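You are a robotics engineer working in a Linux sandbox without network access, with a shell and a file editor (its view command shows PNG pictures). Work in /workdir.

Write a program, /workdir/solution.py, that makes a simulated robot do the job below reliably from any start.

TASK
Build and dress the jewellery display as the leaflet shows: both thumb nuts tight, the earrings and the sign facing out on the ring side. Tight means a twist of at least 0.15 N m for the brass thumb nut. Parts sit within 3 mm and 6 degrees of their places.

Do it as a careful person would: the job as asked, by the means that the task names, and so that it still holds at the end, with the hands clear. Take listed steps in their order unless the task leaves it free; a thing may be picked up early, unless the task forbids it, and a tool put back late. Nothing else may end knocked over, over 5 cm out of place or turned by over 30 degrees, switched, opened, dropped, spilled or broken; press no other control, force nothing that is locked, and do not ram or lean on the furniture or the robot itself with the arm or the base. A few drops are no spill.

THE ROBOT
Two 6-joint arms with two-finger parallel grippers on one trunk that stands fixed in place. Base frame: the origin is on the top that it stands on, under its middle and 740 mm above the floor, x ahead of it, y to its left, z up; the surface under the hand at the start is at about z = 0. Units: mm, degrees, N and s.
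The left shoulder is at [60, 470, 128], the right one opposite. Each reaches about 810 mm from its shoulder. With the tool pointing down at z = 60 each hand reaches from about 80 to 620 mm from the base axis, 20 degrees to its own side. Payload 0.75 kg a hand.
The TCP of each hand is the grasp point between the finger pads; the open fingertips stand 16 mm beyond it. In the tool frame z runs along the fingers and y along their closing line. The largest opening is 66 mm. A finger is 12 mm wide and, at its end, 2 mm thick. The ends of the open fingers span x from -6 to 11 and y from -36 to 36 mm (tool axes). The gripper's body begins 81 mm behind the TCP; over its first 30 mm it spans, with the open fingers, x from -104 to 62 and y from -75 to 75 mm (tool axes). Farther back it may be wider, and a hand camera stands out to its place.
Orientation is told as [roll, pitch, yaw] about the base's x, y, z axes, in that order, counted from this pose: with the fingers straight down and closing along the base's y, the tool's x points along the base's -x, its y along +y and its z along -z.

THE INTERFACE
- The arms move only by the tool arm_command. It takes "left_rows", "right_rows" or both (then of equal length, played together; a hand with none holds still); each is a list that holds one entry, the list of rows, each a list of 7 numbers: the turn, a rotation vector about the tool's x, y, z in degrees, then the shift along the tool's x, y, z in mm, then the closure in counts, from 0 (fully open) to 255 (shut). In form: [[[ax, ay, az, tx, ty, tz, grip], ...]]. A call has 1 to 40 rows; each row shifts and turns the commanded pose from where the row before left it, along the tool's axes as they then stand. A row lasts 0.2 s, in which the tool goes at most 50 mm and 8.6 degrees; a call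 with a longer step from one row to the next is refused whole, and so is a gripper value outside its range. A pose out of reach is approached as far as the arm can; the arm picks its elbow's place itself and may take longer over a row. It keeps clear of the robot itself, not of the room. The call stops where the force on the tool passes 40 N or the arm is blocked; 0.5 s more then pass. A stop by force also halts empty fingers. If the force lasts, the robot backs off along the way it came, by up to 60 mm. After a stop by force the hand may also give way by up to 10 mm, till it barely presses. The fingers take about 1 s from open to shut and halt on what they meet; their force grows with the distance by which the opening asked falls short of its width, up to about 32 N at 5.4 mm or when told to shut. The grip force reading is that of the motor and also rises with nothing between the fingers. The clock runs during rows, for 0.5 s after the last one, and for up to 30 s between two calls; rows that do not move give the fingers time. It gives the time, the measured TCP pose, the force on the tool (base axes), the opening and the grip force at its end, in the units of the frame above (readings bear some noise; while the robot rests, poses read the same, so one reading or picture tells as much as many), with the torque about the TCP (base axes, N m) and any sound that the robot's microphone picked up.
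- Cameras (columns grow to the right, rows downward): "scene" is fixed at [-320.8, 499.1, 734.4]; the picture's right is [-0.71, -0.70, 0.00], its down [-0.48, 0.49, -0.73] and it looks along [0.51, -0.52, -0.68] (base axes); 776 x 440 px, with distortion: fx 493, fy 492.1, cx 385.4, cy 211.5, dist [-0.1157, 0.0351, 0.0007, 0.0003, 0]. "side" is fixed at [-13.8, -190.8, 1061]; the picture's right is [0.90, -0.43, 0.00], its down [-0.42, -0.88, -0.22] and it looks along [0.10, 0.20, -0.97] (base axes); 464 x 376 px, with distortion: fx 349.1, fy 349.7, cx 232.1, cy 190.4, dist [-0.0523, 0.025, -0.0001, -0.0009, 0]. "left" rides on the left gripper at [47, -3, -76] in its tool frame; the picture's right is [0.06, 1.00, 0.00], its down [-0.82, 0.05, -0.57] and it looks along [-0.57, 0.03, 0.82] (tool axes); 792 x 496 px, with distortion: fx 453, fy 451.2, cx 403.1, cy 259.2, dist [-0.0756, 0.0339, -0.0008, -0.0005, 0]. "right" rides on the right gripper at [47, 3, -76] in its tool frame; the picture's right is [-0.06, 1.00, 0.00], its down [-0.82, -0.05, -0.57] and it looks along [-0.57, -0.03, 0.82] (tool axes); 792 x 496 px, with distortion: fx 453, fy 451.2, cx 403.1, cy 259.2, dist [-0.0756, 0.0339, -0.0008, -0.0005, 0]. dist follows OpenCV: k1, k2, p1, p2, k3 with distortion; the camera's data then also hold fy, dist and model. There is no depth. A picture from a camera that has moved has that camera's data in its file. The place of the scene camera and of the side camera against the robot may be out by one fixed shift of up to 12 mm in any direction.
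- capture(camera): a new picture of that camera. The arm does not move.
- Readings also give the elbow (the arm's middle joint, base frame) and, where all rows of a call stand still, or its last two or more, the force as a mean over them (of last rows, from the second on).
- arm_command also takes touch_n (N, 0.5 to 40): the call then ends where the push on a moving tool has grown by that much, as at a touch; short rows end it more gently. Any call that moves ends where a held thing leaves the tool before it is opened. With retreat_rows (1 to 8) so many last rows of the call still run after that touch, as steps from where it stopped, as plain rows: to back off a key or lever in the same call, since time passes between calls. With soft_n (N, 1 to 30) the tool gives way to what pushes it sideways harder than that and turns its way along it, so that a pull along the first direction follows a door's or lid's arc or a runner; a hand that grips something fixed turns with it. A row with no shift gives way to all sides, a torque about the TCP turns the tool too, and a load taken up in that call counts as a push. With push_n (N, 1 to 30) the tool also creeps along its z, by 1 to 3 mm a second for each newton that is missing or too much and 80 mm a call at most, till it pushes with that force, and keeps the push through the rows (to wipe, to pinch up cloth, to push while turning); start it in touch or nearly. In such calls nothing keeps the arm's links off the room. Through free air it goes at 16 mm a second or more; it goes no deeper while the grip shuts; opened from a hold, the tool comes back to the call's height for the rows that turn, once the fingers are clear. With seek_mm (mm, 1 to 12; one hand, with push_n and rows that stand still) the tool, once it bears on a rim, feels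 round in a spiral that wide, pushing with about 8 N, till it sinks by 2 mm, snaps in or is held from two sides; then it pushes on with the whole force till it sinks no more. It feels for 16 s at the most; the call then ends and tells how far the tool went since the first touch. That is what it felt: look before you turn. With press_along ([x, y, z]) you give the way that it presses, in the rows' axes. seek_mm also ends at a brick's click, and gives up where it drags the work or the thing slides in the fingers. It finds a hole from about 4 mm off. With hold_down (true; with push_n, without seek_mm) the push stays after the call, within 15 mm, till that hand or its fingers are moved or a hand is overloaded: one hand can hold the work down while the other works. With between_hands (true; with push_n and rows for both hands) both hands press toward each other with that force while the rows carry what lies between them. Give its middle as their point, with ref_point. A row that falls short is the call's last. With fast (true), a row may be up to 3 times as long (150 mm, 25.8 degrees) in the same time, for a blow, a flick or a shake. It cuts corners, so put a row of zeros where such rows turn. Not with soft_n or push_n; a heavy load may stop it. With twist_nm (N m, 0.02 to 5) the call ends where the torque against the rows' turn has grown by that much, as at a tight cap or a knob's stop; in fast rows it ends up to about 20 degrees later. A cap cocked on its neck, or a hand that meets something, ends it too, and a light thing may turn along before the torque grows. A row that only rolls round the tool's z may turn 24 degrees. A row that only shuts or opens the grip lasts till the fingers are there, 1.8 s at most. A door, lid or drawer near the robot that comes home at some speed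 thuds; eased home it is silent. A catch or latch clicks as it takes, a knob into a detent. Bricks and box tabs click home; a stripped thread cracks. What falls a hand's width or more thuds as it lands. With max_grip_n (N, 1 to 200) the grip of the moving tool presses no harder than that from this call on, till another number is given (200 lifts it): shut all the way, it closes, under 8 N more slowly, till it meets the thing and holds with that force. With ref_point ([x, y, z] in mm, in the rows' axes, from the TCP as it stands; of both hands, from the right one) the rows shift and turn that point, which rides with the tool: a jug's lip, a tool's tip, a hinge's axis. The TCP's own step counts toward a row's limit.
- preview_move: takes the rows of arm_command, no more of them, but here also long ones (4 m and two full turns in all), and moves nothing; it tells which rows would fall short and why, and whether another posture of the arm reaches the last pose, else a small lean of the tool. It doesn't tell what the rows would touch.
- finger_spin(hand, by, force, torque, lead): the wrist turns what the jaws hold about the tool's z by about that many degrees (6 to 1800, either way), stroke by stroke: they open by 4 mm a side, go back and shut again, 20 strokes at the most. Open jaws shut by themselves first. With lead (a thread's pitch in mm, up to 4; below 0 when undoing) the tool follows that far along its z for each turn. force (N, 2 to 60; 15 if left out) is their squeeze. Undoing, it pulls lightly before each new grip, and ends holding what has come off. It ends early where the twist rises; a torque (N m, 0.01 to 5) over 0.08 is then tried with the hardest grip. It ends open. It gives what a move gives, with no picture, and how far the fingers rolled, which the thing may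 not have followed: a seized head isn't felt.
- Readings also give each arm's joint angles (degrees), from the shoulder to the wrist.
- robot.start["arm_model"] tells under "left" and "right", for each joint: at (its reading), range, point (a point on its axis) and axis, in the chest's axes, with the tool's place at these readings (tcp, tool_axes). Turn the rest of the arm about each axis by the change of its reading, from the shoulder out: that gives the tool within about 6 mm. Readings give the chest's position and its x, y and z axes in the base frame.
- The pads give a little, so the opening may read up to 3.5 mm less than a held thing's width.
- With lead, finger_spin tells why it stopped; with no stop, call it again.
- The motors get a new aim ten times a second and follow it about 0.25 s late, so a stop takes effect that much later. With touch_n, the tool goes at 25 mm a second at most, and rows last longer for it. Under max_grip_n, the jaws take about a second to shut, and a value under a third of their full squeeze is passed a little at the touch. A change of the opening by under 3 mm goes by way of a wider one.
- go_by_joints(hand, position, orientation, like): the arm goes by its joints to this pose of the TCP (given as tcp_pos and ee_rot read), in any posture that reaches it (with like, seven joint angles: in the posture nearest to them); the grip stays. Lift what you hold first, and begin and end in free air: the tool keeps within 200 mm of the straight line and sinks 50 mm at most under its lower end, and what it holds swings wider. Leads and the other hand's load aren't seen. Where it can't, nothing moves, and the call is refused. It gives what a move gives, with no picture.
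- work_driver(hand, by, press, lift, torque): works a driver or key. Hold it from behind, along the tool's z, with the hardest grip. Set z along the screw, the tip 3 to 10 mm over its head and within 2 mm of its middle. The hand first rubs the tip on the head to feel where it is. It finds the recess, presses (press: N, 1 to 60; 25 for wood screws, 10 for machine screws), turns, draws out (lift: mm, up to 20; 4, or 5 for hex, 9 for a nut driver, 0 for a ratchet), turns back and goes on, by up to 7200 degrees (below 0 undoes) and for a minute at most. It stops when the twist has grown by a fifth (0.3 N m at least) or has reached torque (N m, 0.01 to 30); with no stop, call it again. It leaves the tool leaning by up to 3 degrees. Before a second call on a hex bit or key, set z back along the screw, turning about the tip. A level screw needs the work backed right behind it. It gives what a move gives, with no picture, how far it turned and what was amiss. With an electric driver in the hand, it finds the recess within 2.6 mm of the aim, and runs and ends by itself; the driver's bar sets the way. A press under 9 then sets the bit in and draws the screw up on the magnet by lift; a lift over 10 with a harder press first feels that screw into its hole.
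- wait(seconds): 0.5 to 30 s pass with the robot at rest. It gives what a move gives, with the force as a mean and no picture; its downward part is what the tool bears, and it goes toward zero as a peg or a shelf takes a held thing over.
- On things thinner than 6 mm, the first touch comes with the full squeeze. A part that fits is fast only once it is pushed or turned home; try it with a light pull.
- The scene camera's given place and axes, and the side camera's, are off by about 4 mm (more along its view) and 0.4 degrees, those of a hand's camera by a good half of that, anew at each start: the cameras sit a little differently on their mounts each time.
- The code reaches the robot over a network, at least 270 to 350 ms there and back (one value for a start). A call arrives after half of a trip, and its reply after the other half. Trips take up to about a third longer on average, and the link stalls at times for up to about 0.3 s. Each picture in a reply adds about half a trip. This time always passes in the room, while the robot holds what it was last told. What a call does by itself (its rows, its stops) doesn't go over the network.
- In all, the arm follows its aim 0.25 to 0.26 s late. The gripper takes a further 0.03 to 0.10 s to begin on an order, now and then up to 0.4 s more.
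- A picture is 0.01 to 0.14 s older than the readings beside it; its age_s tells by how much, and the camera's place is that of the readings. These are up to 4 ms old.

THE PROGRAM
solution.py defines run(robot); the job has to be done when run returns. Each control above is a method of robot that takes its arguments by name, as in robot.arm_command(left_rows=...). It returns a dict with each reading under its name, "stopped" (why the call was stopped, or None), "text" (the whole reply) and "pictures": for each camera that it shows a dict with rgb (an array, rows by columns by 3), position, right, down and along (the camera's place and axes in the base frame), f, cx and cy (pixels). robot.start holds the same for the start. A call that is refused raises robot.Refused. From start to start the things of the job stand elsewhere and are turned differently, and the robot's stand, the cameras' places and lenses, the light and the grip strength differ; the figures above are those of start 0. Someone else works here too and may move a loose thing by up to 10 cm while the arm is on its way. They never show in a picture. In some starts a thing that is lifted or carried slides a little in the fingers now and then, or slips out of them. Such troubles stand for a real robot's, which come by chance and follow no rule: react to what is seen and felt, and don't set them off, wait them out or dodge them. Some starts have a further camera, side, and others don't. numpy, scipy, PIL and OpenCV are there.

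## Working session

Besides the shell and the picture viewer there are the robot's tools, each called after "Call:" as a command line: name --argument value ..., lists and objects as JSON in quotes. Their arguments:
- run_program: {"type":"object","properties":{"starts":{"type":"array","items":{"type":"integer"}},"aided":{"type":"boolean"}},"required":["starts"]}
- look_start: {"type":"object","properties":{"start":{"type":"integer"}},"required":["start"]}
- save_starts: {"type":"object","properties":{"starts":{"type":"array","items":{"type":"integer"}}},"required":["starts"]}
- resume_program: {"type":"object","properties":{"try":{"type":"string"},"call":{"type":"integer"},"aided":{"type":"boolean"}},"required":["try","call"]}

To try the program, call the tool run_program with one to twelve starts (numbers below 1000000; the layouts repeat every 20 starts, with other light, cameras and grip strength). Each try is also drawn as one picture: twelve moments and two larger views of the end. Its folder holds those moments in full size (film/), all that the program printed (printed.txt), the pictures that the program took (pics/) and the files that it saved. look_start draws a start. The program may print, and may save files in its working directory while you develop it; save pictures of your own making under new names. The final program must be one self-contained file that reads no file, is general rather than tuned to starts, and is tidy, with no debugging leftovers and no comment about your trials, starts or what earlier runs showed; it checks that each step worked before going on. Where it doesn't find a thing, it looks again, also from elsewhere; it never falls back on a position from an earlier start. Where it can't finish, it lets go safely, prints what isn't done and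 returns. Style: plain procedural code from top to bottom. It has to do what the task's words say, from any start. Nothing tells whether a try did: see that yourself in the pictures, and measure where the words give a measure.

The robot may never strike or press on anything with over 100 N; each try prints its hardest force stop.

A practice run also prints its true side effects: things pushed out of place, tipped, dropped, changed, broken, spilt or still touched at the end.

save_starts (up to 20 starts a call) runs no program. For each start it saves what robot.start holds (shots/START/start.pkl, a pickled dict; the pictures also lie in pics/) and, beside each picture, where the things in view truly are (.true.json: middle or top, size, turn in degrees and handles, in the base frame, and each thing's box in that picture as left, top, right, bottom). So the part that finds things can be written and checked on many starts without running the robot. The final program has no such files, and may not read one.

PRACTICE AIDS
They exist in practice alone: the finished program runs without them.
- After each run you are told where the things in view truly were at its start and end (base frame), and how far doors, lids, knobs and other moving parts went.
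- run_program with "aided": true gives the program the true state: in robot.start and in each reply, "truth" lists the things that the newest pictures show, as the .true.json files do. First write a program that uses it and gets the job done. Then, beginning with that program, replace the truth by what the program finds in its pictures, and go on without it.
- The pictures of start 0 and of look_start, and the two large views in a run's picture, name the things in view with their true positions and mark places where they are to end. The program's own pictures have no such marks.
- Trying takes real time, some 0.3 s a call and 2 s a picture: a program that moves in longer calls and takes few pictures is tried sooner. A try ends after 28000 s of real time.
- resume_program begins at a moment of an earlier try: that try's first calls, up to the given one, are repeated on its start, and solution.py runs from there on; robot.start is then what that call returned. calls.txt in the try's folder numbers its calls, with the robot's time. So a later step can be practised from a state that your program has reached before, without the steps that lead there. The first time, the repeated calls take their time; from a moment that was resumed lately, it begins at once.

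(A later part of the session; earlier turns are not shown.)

```bash
cd /workdir && ls && wc -l src/* dev/*.py && cat build.sh && cat src/a_geom.py src/b_model.py
```

```text
__pycache__
all.txt
build.sh
crop.py
dev
lay.py
mont.py
pics
runs
shots
solution.py
src
start0
v
   83 src/a_geom.py
  113 src/b_model.py
  230 src/c_vision.py
  221 src/d_motion.py
  209 src/e_look.py
   50 src/y_dev.py
   51 dev/a1.py
    5 dev/a10.py
   26 dev/a11.py
   18 dev/a2.py
   50 dev/a3.py
   10 dev/a4.py
   37 dev/a5.py
   15 dev/a6.py
   16 dev/a7.py
    7 dev/a8.py
   11 dev/a9.py
   12 dev/c1.py
   14 dev/c2.py
   84 dev/core.py
   21 dev/e1.py
   34 dev/e2.py
   42 dev/e3.py
   20 dev/e4.py
   13 dev/e5.py
   43 dev/f1.py
   19 dev/fake0.py
   23 dev/kin.py
   45 dev/lib0.py
   24 dev/m1.py
    4 dev/m2.py
   16 dev/rep.py
   29 dev/s1.py
   13 dev/s2.py
    9 dev/t1.py
   17 dev/t2.py
   10 dev/t3.py
   14 dev/t4.py
   15 dev/t5.py
    9 dev/t5b.py
   19 dev/t6.py
   16 dev/t7.py
   13 dev/t8.py
   11 dev/t9.py
   43 dev/vis0.py
    9 dev/x1.py
 1793 total
#!/bin/bash
# build.sh [experiment]: development build
cd /workdir; (cat src/[a-y]_*.py; [ -n "$1" ] && cat dev/$1.py; echo; echo "run = wrap(run)") > solution.py; python -m py_compile solution.py
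"""Builds and dresses the jewellery display with two arms.

The arms are calibrated on the display base, every part is found by fitting its
shape to the pictures, and each part is then carried to its place, set in and
checked there. Lengths are in mm, angles in degrees, poses are 4 x 4 matrices.
"""
from itertools import product
from types import SimpleNamespace as Record

import cv2
import numpy as np
from numpy.linalg import inv, norm
from scipy.optimize import least_squares
from scipy.spatial import ConvexHull
from scipy.spatial.distance import cdist
from scipy.spatial.transform import Rotation

X, Y, Z = 0, 1, 2


# ---------------------------------------------------------------------------
# Poses
# ---------------------------------------------------------------------------

def shift(x=0.0, y=0.0, z=0.0):
    place = np.stack(np.broadcast_arrays(x, y, z), -1)
    pose = np.tile(np.eye(4), place.shape[:-1] + (1, 1))
    pose[..., :3, 3] = place
    return pose


def turn(axis, degrees):
    angle = np.radians(degrees)
    pose = np.tile(np.eye(4), np.shape(angle) + (1, 1))
    i, j = (axis + 1) % 3, (axis + 2) % 3
    pose[..., i, i] = pose[..., j, j] = np.cos(angle)
    pose[..., j, i], pose[..., i, j] = np.sin(angle), -np.sin(angle)
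    return pose


def from_twist(twist):
    """Pose from a shift followed by a rotation vector."""
    pose = shift(*twist[:3])
    pose[:3, :3] = Rotation.from_rotvec(twist[3:], degrees=True).as_matrix()
    return pose


def to_twist(pose):
    return np.r_[pose[:3, 3], Rotation.from_matrix(pose[:3, :3]).as_rotvec(degrees=True)]


def carry(pose, points):
    """Points (n x 3) moved by a pose, or by each of a stack of poses."""
    return np.asarray(points, float) @ np.swapaxes(pose[..., :3, :3], -1, -2) + pose[..., None, :3, 3]


def heading(pose):
    return np.degrees(np.arctan2(pose[1, 0], pose[0, 0]))


def lean(pose):
    return np.degrees(np.arccos(np.clip(pose[2, 2], -1, 1)))


def wrapped(angle, period=360):
    return (angle + period / 2) % period - period / 2


def world(node):
    """Pose in the base frame of a thing, hand or picture; each may ride on another."""
    return node.pose if node.on is None else world(node.on) @ node.pose


def rides_on(node, carrier):
    return node is not None and (node is carrier or rides_on(node.on, carrier))


def attach(node, carrier):
    """Let a node ride on another from now on, without moving it."""
    node.pose = world(node) if carrier is None else inv(world(carrier)) @ world(node)
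    node.on = carrier


# ---------------------------------------------------------------------------
# Shapes: each is a set of convex solids, with its origin under its middle
# ---------------------------------------------------------------------------

# Colours as they differ from the table's: the ranges of hue, of saturation and of log brightness.
COLOURS = {
    "table": (-180, 180, 0.0, 0.05, -1.0, 1.0),
    "walnut": (-45, -15, 0.08, 1.2, -4.0, -0.6),
    "beech": (-58, -51, 0.34, 0.58, -1.6, 0.4),
    "white": (-56, -44, 0.14, 0.28, -0.8, 1.0),
    "brass": (-80, -66, 0.42, 1.5, -1.8, 0.5),
    "kraft": (-52, -45, 0.48, 0.9, -1.6, 0.0),
    "black": (-180, 180, 0.0, 0.3, -5.0, -1.25),
    "jade": (-160, -125, 0.25, 2.0, -2.5, 0.2),
    "amber": (-82, -64, 0.55, 3.0, -1.6, 0.4),
    "amethyst": (35, 85, 0.22, 2.0, -3.0, 0.0),
    "turquoise": (168, 200, 0.3, 2.0, -2.0, 0.2),
    "carnelian": (-28, 0, 0.55, 2.5, -3.0, -0.3),
    "lapis": (92, 125, 0.35, 2.0, -3.0, -0.2),
}


def block(xs, ys, zs):
    return np.array(list(product(xs, ys, zs)), float)


def circle(radius, z, x=0.0, y=0.0):
    angles = np.arange(32) * np.pi / 16
    radius = radius * 1.002
    return np.c_[x + radius * np.cos(angles), y + radius * np.sin(angles), np.full(32, z)]


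def lathe(*profile):
    return np.vstack([circle(radius, z) for radius, z in profile])


def oblong(length, width, z, x=0.0, y=0.0):
    return np.array([[x + i * length / 2, y + j * width / 2, z] for i, j in ((1, -1), (1, 1), (-1, 1), (-1, -1))])


def make_shape(solids, mouths=(), step=2.0):
    """Points along the edges of the solids (colour, corners) and round their holes, at the foot of the chamfer."""
    edges, hulls, boxes = [], [], []
    for colour, corners in solids:
        hull = ConvexHull(corners)
        hulls.append(np.unique(hull.equations.round(4), axis=0))
        boxes.append((corners.min(0), corners.max(0)))
        for face, neighbours in enumerate(hull.neighbors):
            for k, other in enumerate(neighbours):
                one, two = hull.equations[face, :3], hull.equations[other, :3]
                if face < other and one @ two < 0.9999:
                    a, b = corners[np.delete(hull.simplices[face], k)]
                    edges.append((a, b, (one, two), one + two, 0.25 * (one + two), one @ two < 0.5, colour))
    up = np.array([0.0, 0.0, 1.0])
    for loop in mouths:
        for a, b in zip(loop, np.roll(loop, -1, 0)):
            inward = np.cross(up, b - a) / norm(b - a)
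            edges.append((a, b, (up + inward, up + inward), inward, 1.6 * up, True, solids[0][0]))
    rows = []
    for a, b, faces, outward, proud, sharp, colour in edges:
        count = max(1, round(norm(b - a) / step))
        rows += [(a + (b - a) * (k + 0.5) / count, (b - a) / count, faces, outward, proud,
                  sharp, list(COLOURS).index(colour)) for k in range(count)]
    points, along, faces, outward, proud, sharp, colour = map(np.array, zip(*rows))
    low, high = points.min(0), points.max(0)
    return Record(points=points, along=along, faces=faces, outward=outward, probes=points + proud, sharp=sharp,
                  colour=colour, hulls=hulls, boxes=np.array(boxes), middle=(low + high) / 2,
                  radius=norm(high - low) / 2, corners=np.vstack([corners for _, corners in solids]))


def finger_shape(side):
    """One finger, with y counted from its tip's inner face."""
    wedge = np.array([[8.4, 0, 16], [-1.3, 0, 16], [8.4, 2.35, 16], [-1.3, 2.35, 16],
                      [16.7, 4.15, -25], [-16.2, 4.15, -25], [16.7, 19.6, -25], [-16.2, 19.6, -25]])
    knuckle = np.array([[x, y, z] for y in (5, 27) for x, z in
                        ((14, -22), (23, -33), (28, -44), (28, -75), (-31, -75), (-31, -38), (-25, -22))], float)
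    return [make_shape([("black", corners * [1, side, 1])]) for corners in (wedge, knuckle)]


BASE_TOP = 26.0
HOLES = [(-100, -34), (-45, -34), (10, -34)]
SIGN_SLOT = (82, -34)
SOCKETS = [(-112, 36), (112, 36)]
CARD_SLOTS = [-56, 0, 56]
POST_BODY = 95.0

SHAPES = {
    "base": make_shape([("walnut", block((-135, 135), (-62, 62), (3, BASE_TOP)))],
                       [circle(13.3, 24.7, *at) for at in HOLES] + [oblong(70.8, 3.6, 24.8, *SIGN_SLOT)]
                       + [oblong(20.6, 20.6, 24.7, *at) for at in SOCKETS], step=4),
    "shelf": make_shape([("walnut", block((-130, 130), (-18, 18), (0, 16)))],
                        [circle(3.7, 14.7, x) for x, _ in SOCKETS] + [oblong(47, 2.4, 14.7, x) for x in CARD_SLOTS],
                        step=3),
    "cone": make_shape([("beech", lathe((13, 0), (13, 12))),
                        ("white", lathe((8, 12), (8, 36), (4.5, 52), (2, 55)))]),
    "post": make_shape([("beech", block((-10, 10), (-10, 10), (0, POST_BODY))),
                        ("brass", lathe((3, POST_BODY), (3, 117.8), (1.9, 119)))], step=2.5),
    "nut": make_shape([("brass", lathe((11.5, 0), (12.3, 1), (12.3, 14), (10, 17)))]),
    "sign": make_shape([("black", block((-35, 35), (-1.5, 1.5), (0, 46)))]),
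    "card": make_shape([("kraft", block((-23, 23), (-0.8, 0.8), (0, 66)))]),
    "rack": make_shape([("beech", block((-83, 83), (-52, 52), (0, 18)))], step=4),
    "leaflet": make_shape([("white", np.array([[x, y, z] for y in (-240, 240)
                                               for x, z in ((0, 0), (155, 240), (185, 0))], float))], step=6),
    "pole": make_shape([("black", lathe((56, 0), (56, 110))), ("black", lathe((30, 110), (30, 700)))], step=100),
    "arm foot": make_shape([("black", lathe((105, 0), (105, 14))), ("black", lathe((75, 14), (75, 150)))], step=100),
    "gripper": make_shape([("black", block((-30, 22), (-75, 75), (-100, -76))),
                           ("black", block((-113, 0), (-22, 22), (-137, -93))),
                           ("black", block((-35, 35), (-40, 40), (-220, -100)))], step=20),
    **{stone: make_shape([(stone, lathe((11.4, 0), (12.3, 2.5), (12.3, 6.5), (11.4, 9)))], [circle(9.4, 8.8)])
       for stone in ("jade", "amber", "amethyst")},
}
```

```bash
cd /workdir && cat src/c_vision.py
```

```text
# ---------------------------------------------------------------------------
# Pictures, and fitting shapes to them
# ---------------------------------------------------------------------------

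def tint(rgb):
    logs = np.log(rgb + 4.0)
    return np.stack([logs[..., 0] - logs[..., 1], logs[..., 2] - logs[..., 1], logs[..., 1]], -1)


def table_tint(rgb):
    """The table's colour as this camera renders it: that of the bluest of the bright pixels."""
    tints = tint(cv2.resize(rgb, None, fx=0.125, fy=0.125, interpolation=cv2.INTER_AREA)).reshape(-1, 3)
    tints = tints[tints[:, 2] > np.percentile(tints[:, 2], 95) - 0.5]
    blueness = tints[:, 1] - tints[:, 0]
    tints = tints[blueness > np.percentile(blueness, 97) - 0.08]
    return np.r_[np.median(tints[:, :2], 0), np.percentile(tints[:, 2], 80)]


def likeness(tints, colour):
    """How well tints, counted from the table's, match a colour (its number in COLOURS), from 0 to 1."""
    ranges = np.moveaxis(np.array(list(COLOURS.values()), np.float32)[colour], -1, 0)
    middle, half = (ranges[1::2] + ranges[::2]) / 2, (ranges[1::2] - ranges[::2]) / 2
    hue, saturation = np.degrees(np.arctan2(tints[..., 1], tints[..., 0])), np.hypot(tints[..., 0], tints[..., 1])
    beyond = ((np.abs(wrapped(hue - middle[0])) - half[0]) * saturation / 2.0,
              (np.abs(saturation - middle[1]) - half[1]) / 0.05, (np.abs(tints[..., 2] - middle[2]) - half[2]) / 0.2)
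    return np.exp(-sum(excess.clip(min=0) ** 2 for excess in beyond))


def make_picture(data, white, pose, on=None):
    return Record(rgb=data["rgb"], white=white, pose=pose, on=on, screens=[], maps={},
                  focal=np.array([data["f"], data.get("fy", data["f"])]),
                  centre=np.array([data["cx"], data["cy"]]), dist=data.get("dist", [0] * 5))


def to_pixels(picture, points):
    """Pixels of points given in the base frame, and whether each is within the picture."""
    x, y, z = np.moveaxis(carry(inv(world(picture)), points), -1, 0)
    x, y = x / np.maximum(z, 1), y / np.maximum(z, 1)
    k1, k2, p1, p2, _ = picture.dist
    r = np.minimum(x * x + y * y, 2)
    gain = 1 + k1 * r + k2 * r * r
    pixels = np.stack([x * gain + 2 * p1 * x * y + p2 * (r + 2 * x * x),
                       y * gain + 2 * p2 * x * y + p1 * (r + 2 * y * y)], -1) * picture.focal + picture.centre
    size = np.array(picture.rgb.shape[1::-1])
    return pixels, (z > 10) & (np.abs(pixels - size / 2) < size / 2 - 4).all(-1)


def sample(image, pixels):
    pixels = pixels.astype(np.float32)
    return cv2.remap(image, pixels[..., 0], pixels[..., 1], cv2.INTER_LINEAR, borderMode=cv2.BORDER_REPLICATE)


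def hidden_by(thing, eye, points, margin):
    """Which points the thing, grown by the margin, hides from the eye."""
    into = inv(world(thing))
    eye, points = carry(into, [eye])[0], carry(into, points)
    sight = (points - eye) / norm(points - eye, axis=1, keepdims=True)
    near = norm(np.cross(sight, thing.shape.middle - eye), axis=1) < thing.shape.radius + 3
    hidden = np.zeros(len(points), bool)
    for planes in thing.shape.hulls if near.any() else ():
        at_eye = planes[:, :3] @ eye + planes[:, 3] - margin
        at_point = points[near] @ planes[:, :3].T + planes[:, 3] - margin
        crossing = at_eye / (at_eye - at_point + 1e-9)
        enter = np.where(at_eye > 0, np.where(at_point > 0, 2, crossing), 0).max(1)
        leave = np.where((at_eye <= 0) & (at_point > 0), crossing, 1).min(1)
        hidden[near] |= enter < leave
    return hidden


def edges_in_view(thing, picture, depth=np.inf):
    """The thing's outline, its sharp edges at least that many pixels inside it, and which points can be seen."""
    shape, pose, eye = thing.shape, world(thing), world(picture)[:3, 3]
    facing = np.einsum("nfk,nk->nf", shape.faces, carry(inv(pose), [eye]) - shape.points) > 0
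    outline = facing[:, 0] != facing[:, 1]
    index = np.flatnonzero(outline | (facing[:, 0] & shape.sharp & (depth < np.inf)))
    index = index[~hidden_by(thing, eye, carry(pose, shape.probes[index]), -0.05)]
    points, outline = carry(pose, shape.points[index]), outline[index]
    pixels, seen = to_pixels(picture, points)
    along = to_pixels(picture, points + 0.1 * shape.along[index] @ pose[:3, :3].T)[0] - pixels
    outward = to_pixels(picture, points + 0.1 * shape.outward[index] @ pose[:3, :3].T)[0] - pixels
    normals = along[:, ::-1] * [1, -1] / (norm(along, axis=1, keepdims=True) + 1e-9)
    normals *= np.where((normals * outward).sum(1) < 0, -1, 1)[:, None]
    if outline.any():
        nearest = np.flatnonzero(outline)[cdist(pixels, pixels[outline]).argmin(1)]
        seen &= outline | (np.abs(((pixels - pixels[nearest]) * normals[nearest]).sum(1)) > depth)
    for other in picture.screens:
        if other.name != thing.name and seen.any():
            seen[seen] = ~hidden_by(other, eye, points[seen], 0.8)
    return Record(points=points, pixels=pixels, normals=normals, seen=seen, outline=outline,
                  length=(10 * norm(along, axis=1)).clip(max=20), colour=shape.colour[index])


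def edge_candidates(thing, picture, reach):
    """For each edge point in sight, the likeliest steps in the picture within reach (pixels) across the edge."""
    view = edges_in_view(thing, picture, max(4, reach / 3))
    edges = Record(**{key: value[view.seen] for key, value in vars(view).items()})
    count = len(edges.points)
    edges.share = edges.length @ edges.outline / (view.length @ view.outline + 1e-6)
    edges.offsets = edges.weights = np.zeros((count, 4))
    if count == 0:
        return edges
    steps = np.arange(-reach - 3, reach + 4)
    across = edges.pixels[:, None] + steps[:, None] * edges.normals[:, None]
    aside = (edges.normals[:, ::-1] * [1, -1])[:, None]
    image = picture.rgb.astype(np.float32)
    profile = np.mean([sample(image, across + k * aside) for k in (-1.5, -0.5, 0.5, 1.5)], 0)
    slope = norm(profile[:, 3:-1] - profile[:, 1:-3], axis=2)
    before, peak, after = slope[:, :-2], slope[:, 1:-1], slope[:, 2:]
    contrast = (peak / (0.07 * profile[:, 3:-3].mean(2) + 3)) ** 2
    tints = tint(profile) - picture.white
    own, table = likeness(tints, edges.colour[:, None]), likeness(tints, list(COLOURS).index("table"))
    change = np.maximum(own[:, :-6] * (1 - 0.6 * own[:, 6:]), 0.7 * (table[:, 6:] - table[:, :-6]))
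    plausible = np.where(edges.outline[:, None], change, 1 - np.maximum(table[:, 6:], table[:, :-6]))
    weights = ((peak >= before) & (peak > after)) * contrast / (1 + contrast) * (0.15 + 0.85 * plausible)
    offsets = steps[3:-3] + 0.5 * (before - after) / np.minimum(before - 2 * peak + after, -1e-3)
    best = np.argsort(-weights, 1)[:, :4]
    edges.weights = np.take_along_axis(weights, best, 1)
    edges.offsets = np.where(edges.weights > 0, np.take_along_axis(offsets, best, 1), 0)
    return edges


def edge_rates(edges, thing, picture, free):
    """How many pixels each edge point moves across its edge for each twist component of each free node."""
    nudged = to_pixels(picture, edges.points[:, None] + 0.01 * np.eye(3))[0]
    gradient = ((nudged - edges.pixels[:, None]) * edges.normals[:, None]).sum(2) * 100
    columns = []
    for node, _ in free:
        pose = world(node)
        local = gradient @ pose[:3, :3]
        sign = int(rides_on(thing, node)) - int(rides_on(picture, node))
        columns.append(sign * np.c_[local, np.radians(np.cross(carry(inv(pose), edges.points), local))])
    return np.hstack(columns)


def fit(things, pictures, free, reaches=(14, 7, 3)):
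    """Move the free nodes, each a (node, spread of its twist), till the things' edges lie on the pictures'.

    Several guesses within the spread are refined side by side, and the one that explains most edges wins.
    """
    spread = np.concatenate([sd for _, sd in free]).astype(float)
    origins = [node.pose for node, _ in free]
    state, information = np.zeros(len(spread)), np.eye(len(spread))
    random = np.random.default_rng(0)
    for reach in reaches:
        found = [(edge_candidates(thing, picture, reach), thing, picture) for thing in things for picture in pictures]
        rates = np.vstack([edge_rates(*entry, free) for entry in found]) * spread
        if len(rates) < 6:
            break
        offsets = np.vstack([edges.offsets for edges, _, _ in found]) + (rates @ state)[:, None]
        weights = np.vstack([edges.weights for edges, _, _ in found])
        worth = np.concatenate([edges.length.clip(max=8) / 8 * np.where(edges.outline, 1, 0.5 if reach > 3 else 0.03)
                                for edges, _, _ in found])
        scatter = random.normal(size=(40 if reach > 3 else 1, len(spread)))
        scatter *= np.minimum(1.5, 0.5 * reach / (np.sqrt((rates ** 2).mean(0)) + 1e-9))
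        scatter[0] = 0
        guesses = state + scatter
        for blur in np.geomspace(max(1.2, reach / 4), 1.2 if reach > 7 else 0.7, 9):
            misses = offsets - (guesses @ rates.T)[..., None]
            belief = weights * np.exp(-0.5 * (misses / blur) ** 2)
            total = belief.sum(2) + 0.1
            pull = belief * (worth / total)[..., None] / blur ** 2
            normal = np.swapaxes(rates * pull.sum(2)[..., None], 1, 2) @ rates + np.eye(len(spread))
            guesses = np.linalg.solve(normal, ((pull * offsets).sum(2) @ rates)[..., None])[..., 0]
        best = np.argmax(np.log(total) @ worth - 0.5 * (guesses ** 2).sum(1))
        state, information = guesses[best], normal[best]
        for (node, _), origin, twist in zip(free, origins, (state * spread).reshape(-1, 6)):
            node.pose = origin @ from_twist(twist)
    return inv(information) * np.outer(spread, spread)


def support(thing, pictures):
    """The share of the thing's outline in sight that the pictures bear out, and how much of it is in sight."""
    found = [edge_candidates(thing, picture, 3) for picture in pictures]
    borne = sum((e.weights * (np.abs(e.offsets) < 1.6)).max(1) @ (e.length * e.outline) for e in found)
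    return borne / (sum(e.length @ e.outline for e in found) + 10), max(e.share for e in found)


def blind_map(picture):
    """1 where the picture shows the room, 0 where a gripper is in the way."""
    if "clear" not in picture.maps:
        size = picture.rgb.shape[1::-1]
        grid = np.stack(np.meshgrid(np.arange(4.0, size[0], 8), np.arange(4.0, size[1], 8)), -1)
        rays = cv2.undistortPoints(((grid - picture.centre) / picture.focal).reshape(-1, 1, 2), np.eye(3),
                                   np.array(picture.dist, float))[:, 0]
        points = carry(world(picture), 450 * np.c_[rays, np.ones(len(rays))])
        hidden = np.any([hidden_by(screen, world(picture)[:3, 3], points, 0.8)
                         for screen in picture.screens if screen.kind == "gripper"], 0)
        picture.maps["clear"] = cv2.resize(np.uint8(~hidden).reshape(grid.shape[:2]), size)
    return picture.maps["clear"]


def colour_map(picture, colour):
    if colour not in picture.maps:
        tints = tint(cv2.GaussianBlur(picture.rgb.astype(np.float32), (0, 0), 0.8)) - picture.white.astype(np.float32)
        picture.maps[colour] = (255 * cv2.GaussianBlur(likeness(tints, colour), (0, 0), 0.8)).astype(np.uint8)
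    return picture.maps[colour]


def contrast_scores(thing, pictures, shifts, band):
    """For each shift of the thing, how much more of its colour lies just inside its outline than just outside."""
    gained, sighted = np.zeros(len(shifts)), np.zeros(len(shifts))
    for picture in pictures:
        view = edges_in_view(thing, picture)
        lengths = np.cumsum(view.length)
        if not view.outline.any() or not to_pixels(picture, view.points[::9] + shifts[::9, None])[1].any():
            continue
        chosen = np.searchsorted(lengths, (np.arange(40) + 0.5) / 40 * lengths[-1])
        pixels, seen = to_pixels(picture, view.points[chosen] + shifts[:, None])
        seen = seen * sample(blind_map(picture), pixels)
        step = view.normals[chosen] * band * picture.focal[0] / norm(view.points.mean(0) - world(picture)[:3, 3])
        for colour in set(view.colour[chosen]):
            own, image = view.colour[chosen] == colour, colour_map(picture, colour)
            inside, outside = (sample(image, pixels[:, own] + k * step[own]) / 255 for k in (-1, 1.3))
            gained += ((inside - outside) * seen[:, own]).sum(1) / 40
        sighted += seen.mean(1)
    return gained / (sighted + 0.2)


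def sweep(thing, pictures, poses, span, step):
    """Put the thing where its colours match best, within the span of one of the poses; give that match."""
    line = np.arange(-(span // step), span // step + 1) * step
    shifts = np.array(list(product(line, line, [0])), float)
    results = []
    for thing.pose in poses:
        scores = contrast_scores(thing, pictures, shifts, max(1.6, 0.7 * step))
        results.append((scores.max(), shift(*shifts[scores.argmax()]) @ thing.pose))
    score, thing.pose = max(results, key=lambda result: result[0])
    return score
```

```bash
cd /workdir && cat src/d_motion.py
```

```text
# ---------------------------------------------------------------------------
# The arms: kinematics, clearance and moves
# ---------------------------------------------------------------------------

ELBOW = (59.5, 0.0, 300.0)
FOREARM, TOOL = 300.0, 199.75
JOINT_LIMITS = np.array([[-150, 150], [-90, 66], [24, 168], [-150, 150], [15, 121], [-166, 166]])
JOINT_PLAY = np.array([0.3, -0.8, -0.6, 0.35, 0.3, 0.4])    # how far friction may hold each joint off its aim
DOWN = turn(Y, 180)
FULL_OPENING = 66.0
SIDE_ROOM = 590.0                                           # the arms stay this near the middle line

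JOB = Record(robot=None, hands=[], things=[], random=None)


class Trouble(Exception):
    """A step didn't work out."""


def make_thing(name, kind, pose, on=None, shape=None):
    return Record(name=name, kind=kind, shape=shape or SHAPES[kind], pose=pose, on=on)


def make_hand(name, side, start):
    hand = Record(name=name, side=side, shoulder=np.array([60, 470 * side, 128.0]), on=None, pose=None,
                  offsets=np.zeros(6), lag=np.zeros(6), skews=[], closure=0, held=None, aim=read_pose(name, start))
    data = start["pictures"][name]
    hand.read_mount = hand.mount = camera_pose({
        "position": [47.2, -3 * side, -75.9], "right": [0.06 * side, 0.9982, 0],
        "down": [-0.817, 0.049 * side, -0.5746], "along": [-0.5736, 0.0345 * side, 0.8184]})
    hand.white, hand.lens = table_tint(data["rgb"]), data
    hand.pinch = Record(name=name + " pinch", pose=np.eye(4), on=hand)
    hand.jaws = [Record(name=name + " jaw", side=k, pose=None, on=hand) for k in (-1, 1)]
    hand.body = [make_thing(name + " finger", "gripper", np.eye(4), jaw, shape)
                 for jaw in hand.jaws for shape in finger_shape(jaw.side)]
    hand.body.append(make_thing(name + " gripper", "gripper", np.eye(4), hand))
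    return hand


def other_hand(hand):
    return JOB.hands[hand is JOB.hands[0]]


def read_pose(name, reply):
    roll, pitch, yaw = reply[name + "_ee_rot"]
    return shift(*reply[name + "_tcp_pos"]) @ turn(Z, yaw) @ turn(Y, pitch) @ turn(X, roll) @ DOWN


def camera_pose(data):
    pose = shift(*data["position"])
    pose[:3, :3] = Rotation.from_matrix(np.array([data["right"], data["down"], data["along"]]).T).as_matrix()
    return pose


def arm_frames(hand, joints):
    """Poses of the elbow, the wrist and the tool, for one posture or a stack of them."""
    q = np.moveaxis(np.asarray(joints), -1, 0)
    elbow = shift(*hand.shoulder) @ turn(Z, q[0]) @ turn(Y, q[1]) @ shift(*ELBOW)
    wrist = elbow @ turn(Y, q[2]) @ shift(z=FOREARM)
    return elbow, wrist, wrist @ turn(Z, q[3]) @ turn(Y, q[4]) @ turn(Z, q[5]) @ shift(z=TOOL)


def tool_pose(hand, joints):
    return arm_frames(hand, joints)[2]


def arm_joints(hand, pose, least_bend=12.0):
    """The posture for a tool pose, or a stack of them; beyond its reach the arm points at the pose."""
    wrist = pose[..., :3, 3] - TOOL * pose[..., :3, 2] - hand.shoulder
    upper, crank = norm(ELBOW), np.arctan2(ELBOW[0], ELBOW[2])
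    cosine = ((wrist ** 2).sum(-1) - upper ** 2 - FOREARM ** 2) / (2 * upper * FOREARM)
    bend = np.arccos(np.clip(cosine, -1, np.cos(np.radians(least_bend))))
    waist = np.arctan2(wrist[..., 1], wrist[..., 0])
    shoulder = (np.arctan2(norm(wrist[..., :2], axis=-1), wrist[..., 2]) - crank
                - np.arctan2(FOREARM * np.sin(bend), upper + FOREARM * np.cos(bend)))
    m = turn(Y, -np.degrees(shoulder + bend + crank)) @ turn(Z, -np.degrees(waist)) @ pose
    return np.degrees(np.stack([waist, shoulder, bend + crank, np.arctan2(m[..., 1, 2], m[..., 0, 2]),
                                np.arccos(np.clip(m[..., 2, 2], -1, 1)), np.arctan2(m[..., 2, 1], -m[..., 2, 0])], -1))


def joint_margin(joints):
    return np.minimum(joints - JOINT_LIMITS[:, 0], JOINT_LIMITS[:, 1] - joints).min(-1)


def note_pose(hand, reading):
    """Where the hand truly is, from the pose that its motors tell."""
    hand.reading = reading
    hand.joints = arm_joints(hand, reading, 0) + hand.offsets
    hand.pose = tool_pose(hand, hand.joints)


def note_readings(reply):
    for hand in JOB.hands:
        note_pose(hand, read_pose(hand.name, reply))
        hand.width = FULL_OPENING if reply[hand.name + "_width"] > 65 else reply[hand.name + "_width"]
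        hand.force = np.array(reply[hand.name + "_wrist_force"])
        for jaw in hand.jaws:
            jaw.pose = shift(y=jaw.side * hand.width / 2)


def arm_balls(hand, joints, width):
    """Balls (centres for each posture, radii) that enclose the fingers, the gripper and the arm."""
    balls = [(x, k * (width / 2 + y), 16 - back, 0.5) for k in (-1, 1) for back in (0.5, 6, 12, 19, 27, 36)
             for x in (8 + 0.2 * back, 3.5 - 0.08 * back, -1 - 0.36 * back) for y in (0.1 * back, 2 + 0.42 * back)]
    balls += [(x, k * (width / 2 + 15), z, 16) for k in (-1, 1) for x in (-18, 12) for z in (-38, -60)]
    balls += [(x, y, -88, 22) for x in (-16, 8) for y in (-62, -32, 0, 32, 62)]
    balls += [(49, 0, -85, 22), (-92, 0, -115, 38), (-55, 0, -118, 32), (0, 0, -125, 48), (0, 0, -165, 45)]
    groups = [np.array([(-59.5, 0, z, 45) for z in (0, -50)] + [(0, 0, 0, 45)], float),
              np.array([(0, 0, z, 40) for z in range(0, -300, -45)], float), np.array(balls)]
    centres = [carry(frame, group[:, :3]) for frame, group in zip(arm_frames(hand, joints), groups)]
    return np.concatenate(centres, -2), np.concatenate([group[:, 3] for group in groups])


def gaps_to(thing, points):
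    """Distance of points from a thing, whose solids are taken as blocks or drums."""
    local, gaps = carry(inv(world(thing)), points), []
    for (low, high), planes in zip(thing.shape.boxes, thing.shape.hulls):
        offset, half = np.abs(local - (low + high) / 2), (high - low) / 2
        if len(planes) > 30:
            offset, half = np.stack([norm(offset[..., :2], axis=-1), offset[..., 2]], -1), half[1:]
        gaps.append(norm((offset - half).clip(min=0), axis=-1) + (offset - half).max(-1).clip(max=0))
    return np.min(gaps, 0)


def clearance(hand, joints, width, load=None, skip=(), beside=(), floor=0.0):
    """For each posture, the least gap (up to 60 mm) to the table, the things and the other arm's postures."""
    centres, radii = arm_balls(hand, np.atleast_2d(joints), width)
    if load is not None:
        skin = load.shape.points[load.shape.sharp]
        skin = carry(inv(hand.pose) @ world(load), skin[::len(skin) // 90 + 1])
        centres = np.concatenate([centres, carry(tool_pose(hand, np.atleast_2d(joints)), skin)], 1)
        radii = np.r_[radii, np.ones(len(skin))]
    radii = np.broadcast_to(radii, centres.shape[:2])
    gaps = (np.minimum(centres[..., 2] - floor, SIDE_ROOM - np.abs(centres[..., 1])) - radii).clip(max=60)
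    for thing in JOB.things:
        if thing is not load and thing not in skip:
            middle = carry(world(thing), [thing.shape.middle])
            near = norm(centres - middle, axis=-1) - radii < thing.shape.radius + 60
            gaps[near] = np.minimum(gaps[near], gaps_to(thing, centres[near]) - radii[near])
    for posture in beside:
        others, sizes = arm_balls(other_hand(hand), posture, FULL_OPENING)
        between = cdist(centres.reshape(-1, 3), others) - sizes
        gaps = np.minimum(gaps, between.min(1).reshape(gaps.shape) - radii - 20)
    return gaps.min(1)


def command(hand, postures, **options):
    """Lead the arm's aim through the postures, a row for each; tell why it stopped, if it did."""
    aims = tool_pose(hand, np.asarray(postures) - hand.offsets)
    for batch in np.array_split(aims, -(-len(aims) // 40)):
        rows = []
        for aim in batch:
            rows.append([*map(float, np.roll(to_twist(inv(hand.aim) @ aim), 3)), int(hand.closure)])
            hand.aim = aim
        reply = JOB.robot.arm_command(**{hand.name + "_rows": [rows]}, **options)
        note_readings(reply)
        if reply["stopped"]:
            hand.aim = hand.reading
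            return reply["stopped"]
    return None


def aimed_joints(hand):
    return arm_joints(hand, hand.aim, 0) + hand.offsets


def ramp(hand, start, end, pace=1.0):
    """Postures from one to another that start and end gently and keep within what a row may do."""
    poses = tool_pose(hand, np.linspace(start, end, 9))
    steps = np.array([to_twist(step) for step in inv(poses[:-1]) @ poses[1:]])
    rows = 8 * max(norm(steps[:, :3], axis=1).max() / 45, norm(steps[:, 3:], axis=1).max() / 8.2) / pace
    count = int(np.ceil(rows)) + 2
    speeds = np.minimum(np.minimum(np.arange(1, count + 1), np.arange(count, 0, -1)), 3)
    return start + (end - start) * np.cumsum(speeds)[:, None] / speeds.sum()


def plan_route(hand, goal):
    """Postures that lead to the goal and keep well clear of everything, but for the two ends."""
    ends, beside = np.array([hand.joints, goal]), [other_hand(hand).joints]
    end_gaps = clearance(hand, ends, hand.width, hand.held, beside=beside)
    end_places = tool_pose(hand, ends)[:, :3, 3]

    def shortfall(a, b):
        path = np.linspace(a, b, int(np.abs((b - a) * [10, 10, 7, 5, 5, 2.5]).max() / 20) + 3)
        away = cdist(tool_pose(hand, path)[:, :3, 3], end_places)
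        wanted = (0.8 * end_gaps - 1 + 0.25 * (away - 30).clip(min=0)).min(1).clip(max=25)
        return (wanted - clearance(hand, path, hand.width, hand.held, beside=beside)).max()

    def raised(end):
        ways = [(0, end)]
        for height in (40, 85, 135, 190, 250):
            joints = arm_joints(hand, shift(z=height) @ tool_pose(hand, end), 20)
            joints = (end + wrapped(joints - end)).clip(*JOINT_LIMITS.T)
            if shortfall(end, joints) < 6:
                ways.append((height, joints))
        return ways

    pairs = sorted(product(raised(ends[0]), raised(ends[1])), key=lambda pair: pair[0][0] + pair[1][0])
    routes = [[a, b] for (_, a), (_, b) in pairs]
    for _ in range(150):
        a, b = routes[JOB.random.integers(len(pairs))]
        middle = (a + b) / 2 + JOB.random.normal([0, -15, 0, 0, 0, 0], [20, 15, 20, 15, 15, 40])
        routes.append([a, middle.clip(*JOINT_LIMITS.T), b])
    tried = []
    for route in routes:
        tried.append((max(shortfall(a, b) for a, b in zip(route, route[1:])), route))
        if tried[-1][0] <= 0:
            break
    short, route = min(tried, key=lambda entry: entry[0])
    if short > 10:
        raise Trouble("no clear way for the %s arm" % hand.name)
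    return [joints for joints in route if np.abs(joints - ends).max(1).min() > 0] + [goal]


def travel(hand, goal):
    route = [aimed_joints(hand)] + plan_route(hand, goal)
    stopped = command(hand, np.vstack([ramp(hand, a, b) for a, b in zip(route, route[1:])] + [goal] * 2))
    if stopped:
        raise Trouble(stopped)
```

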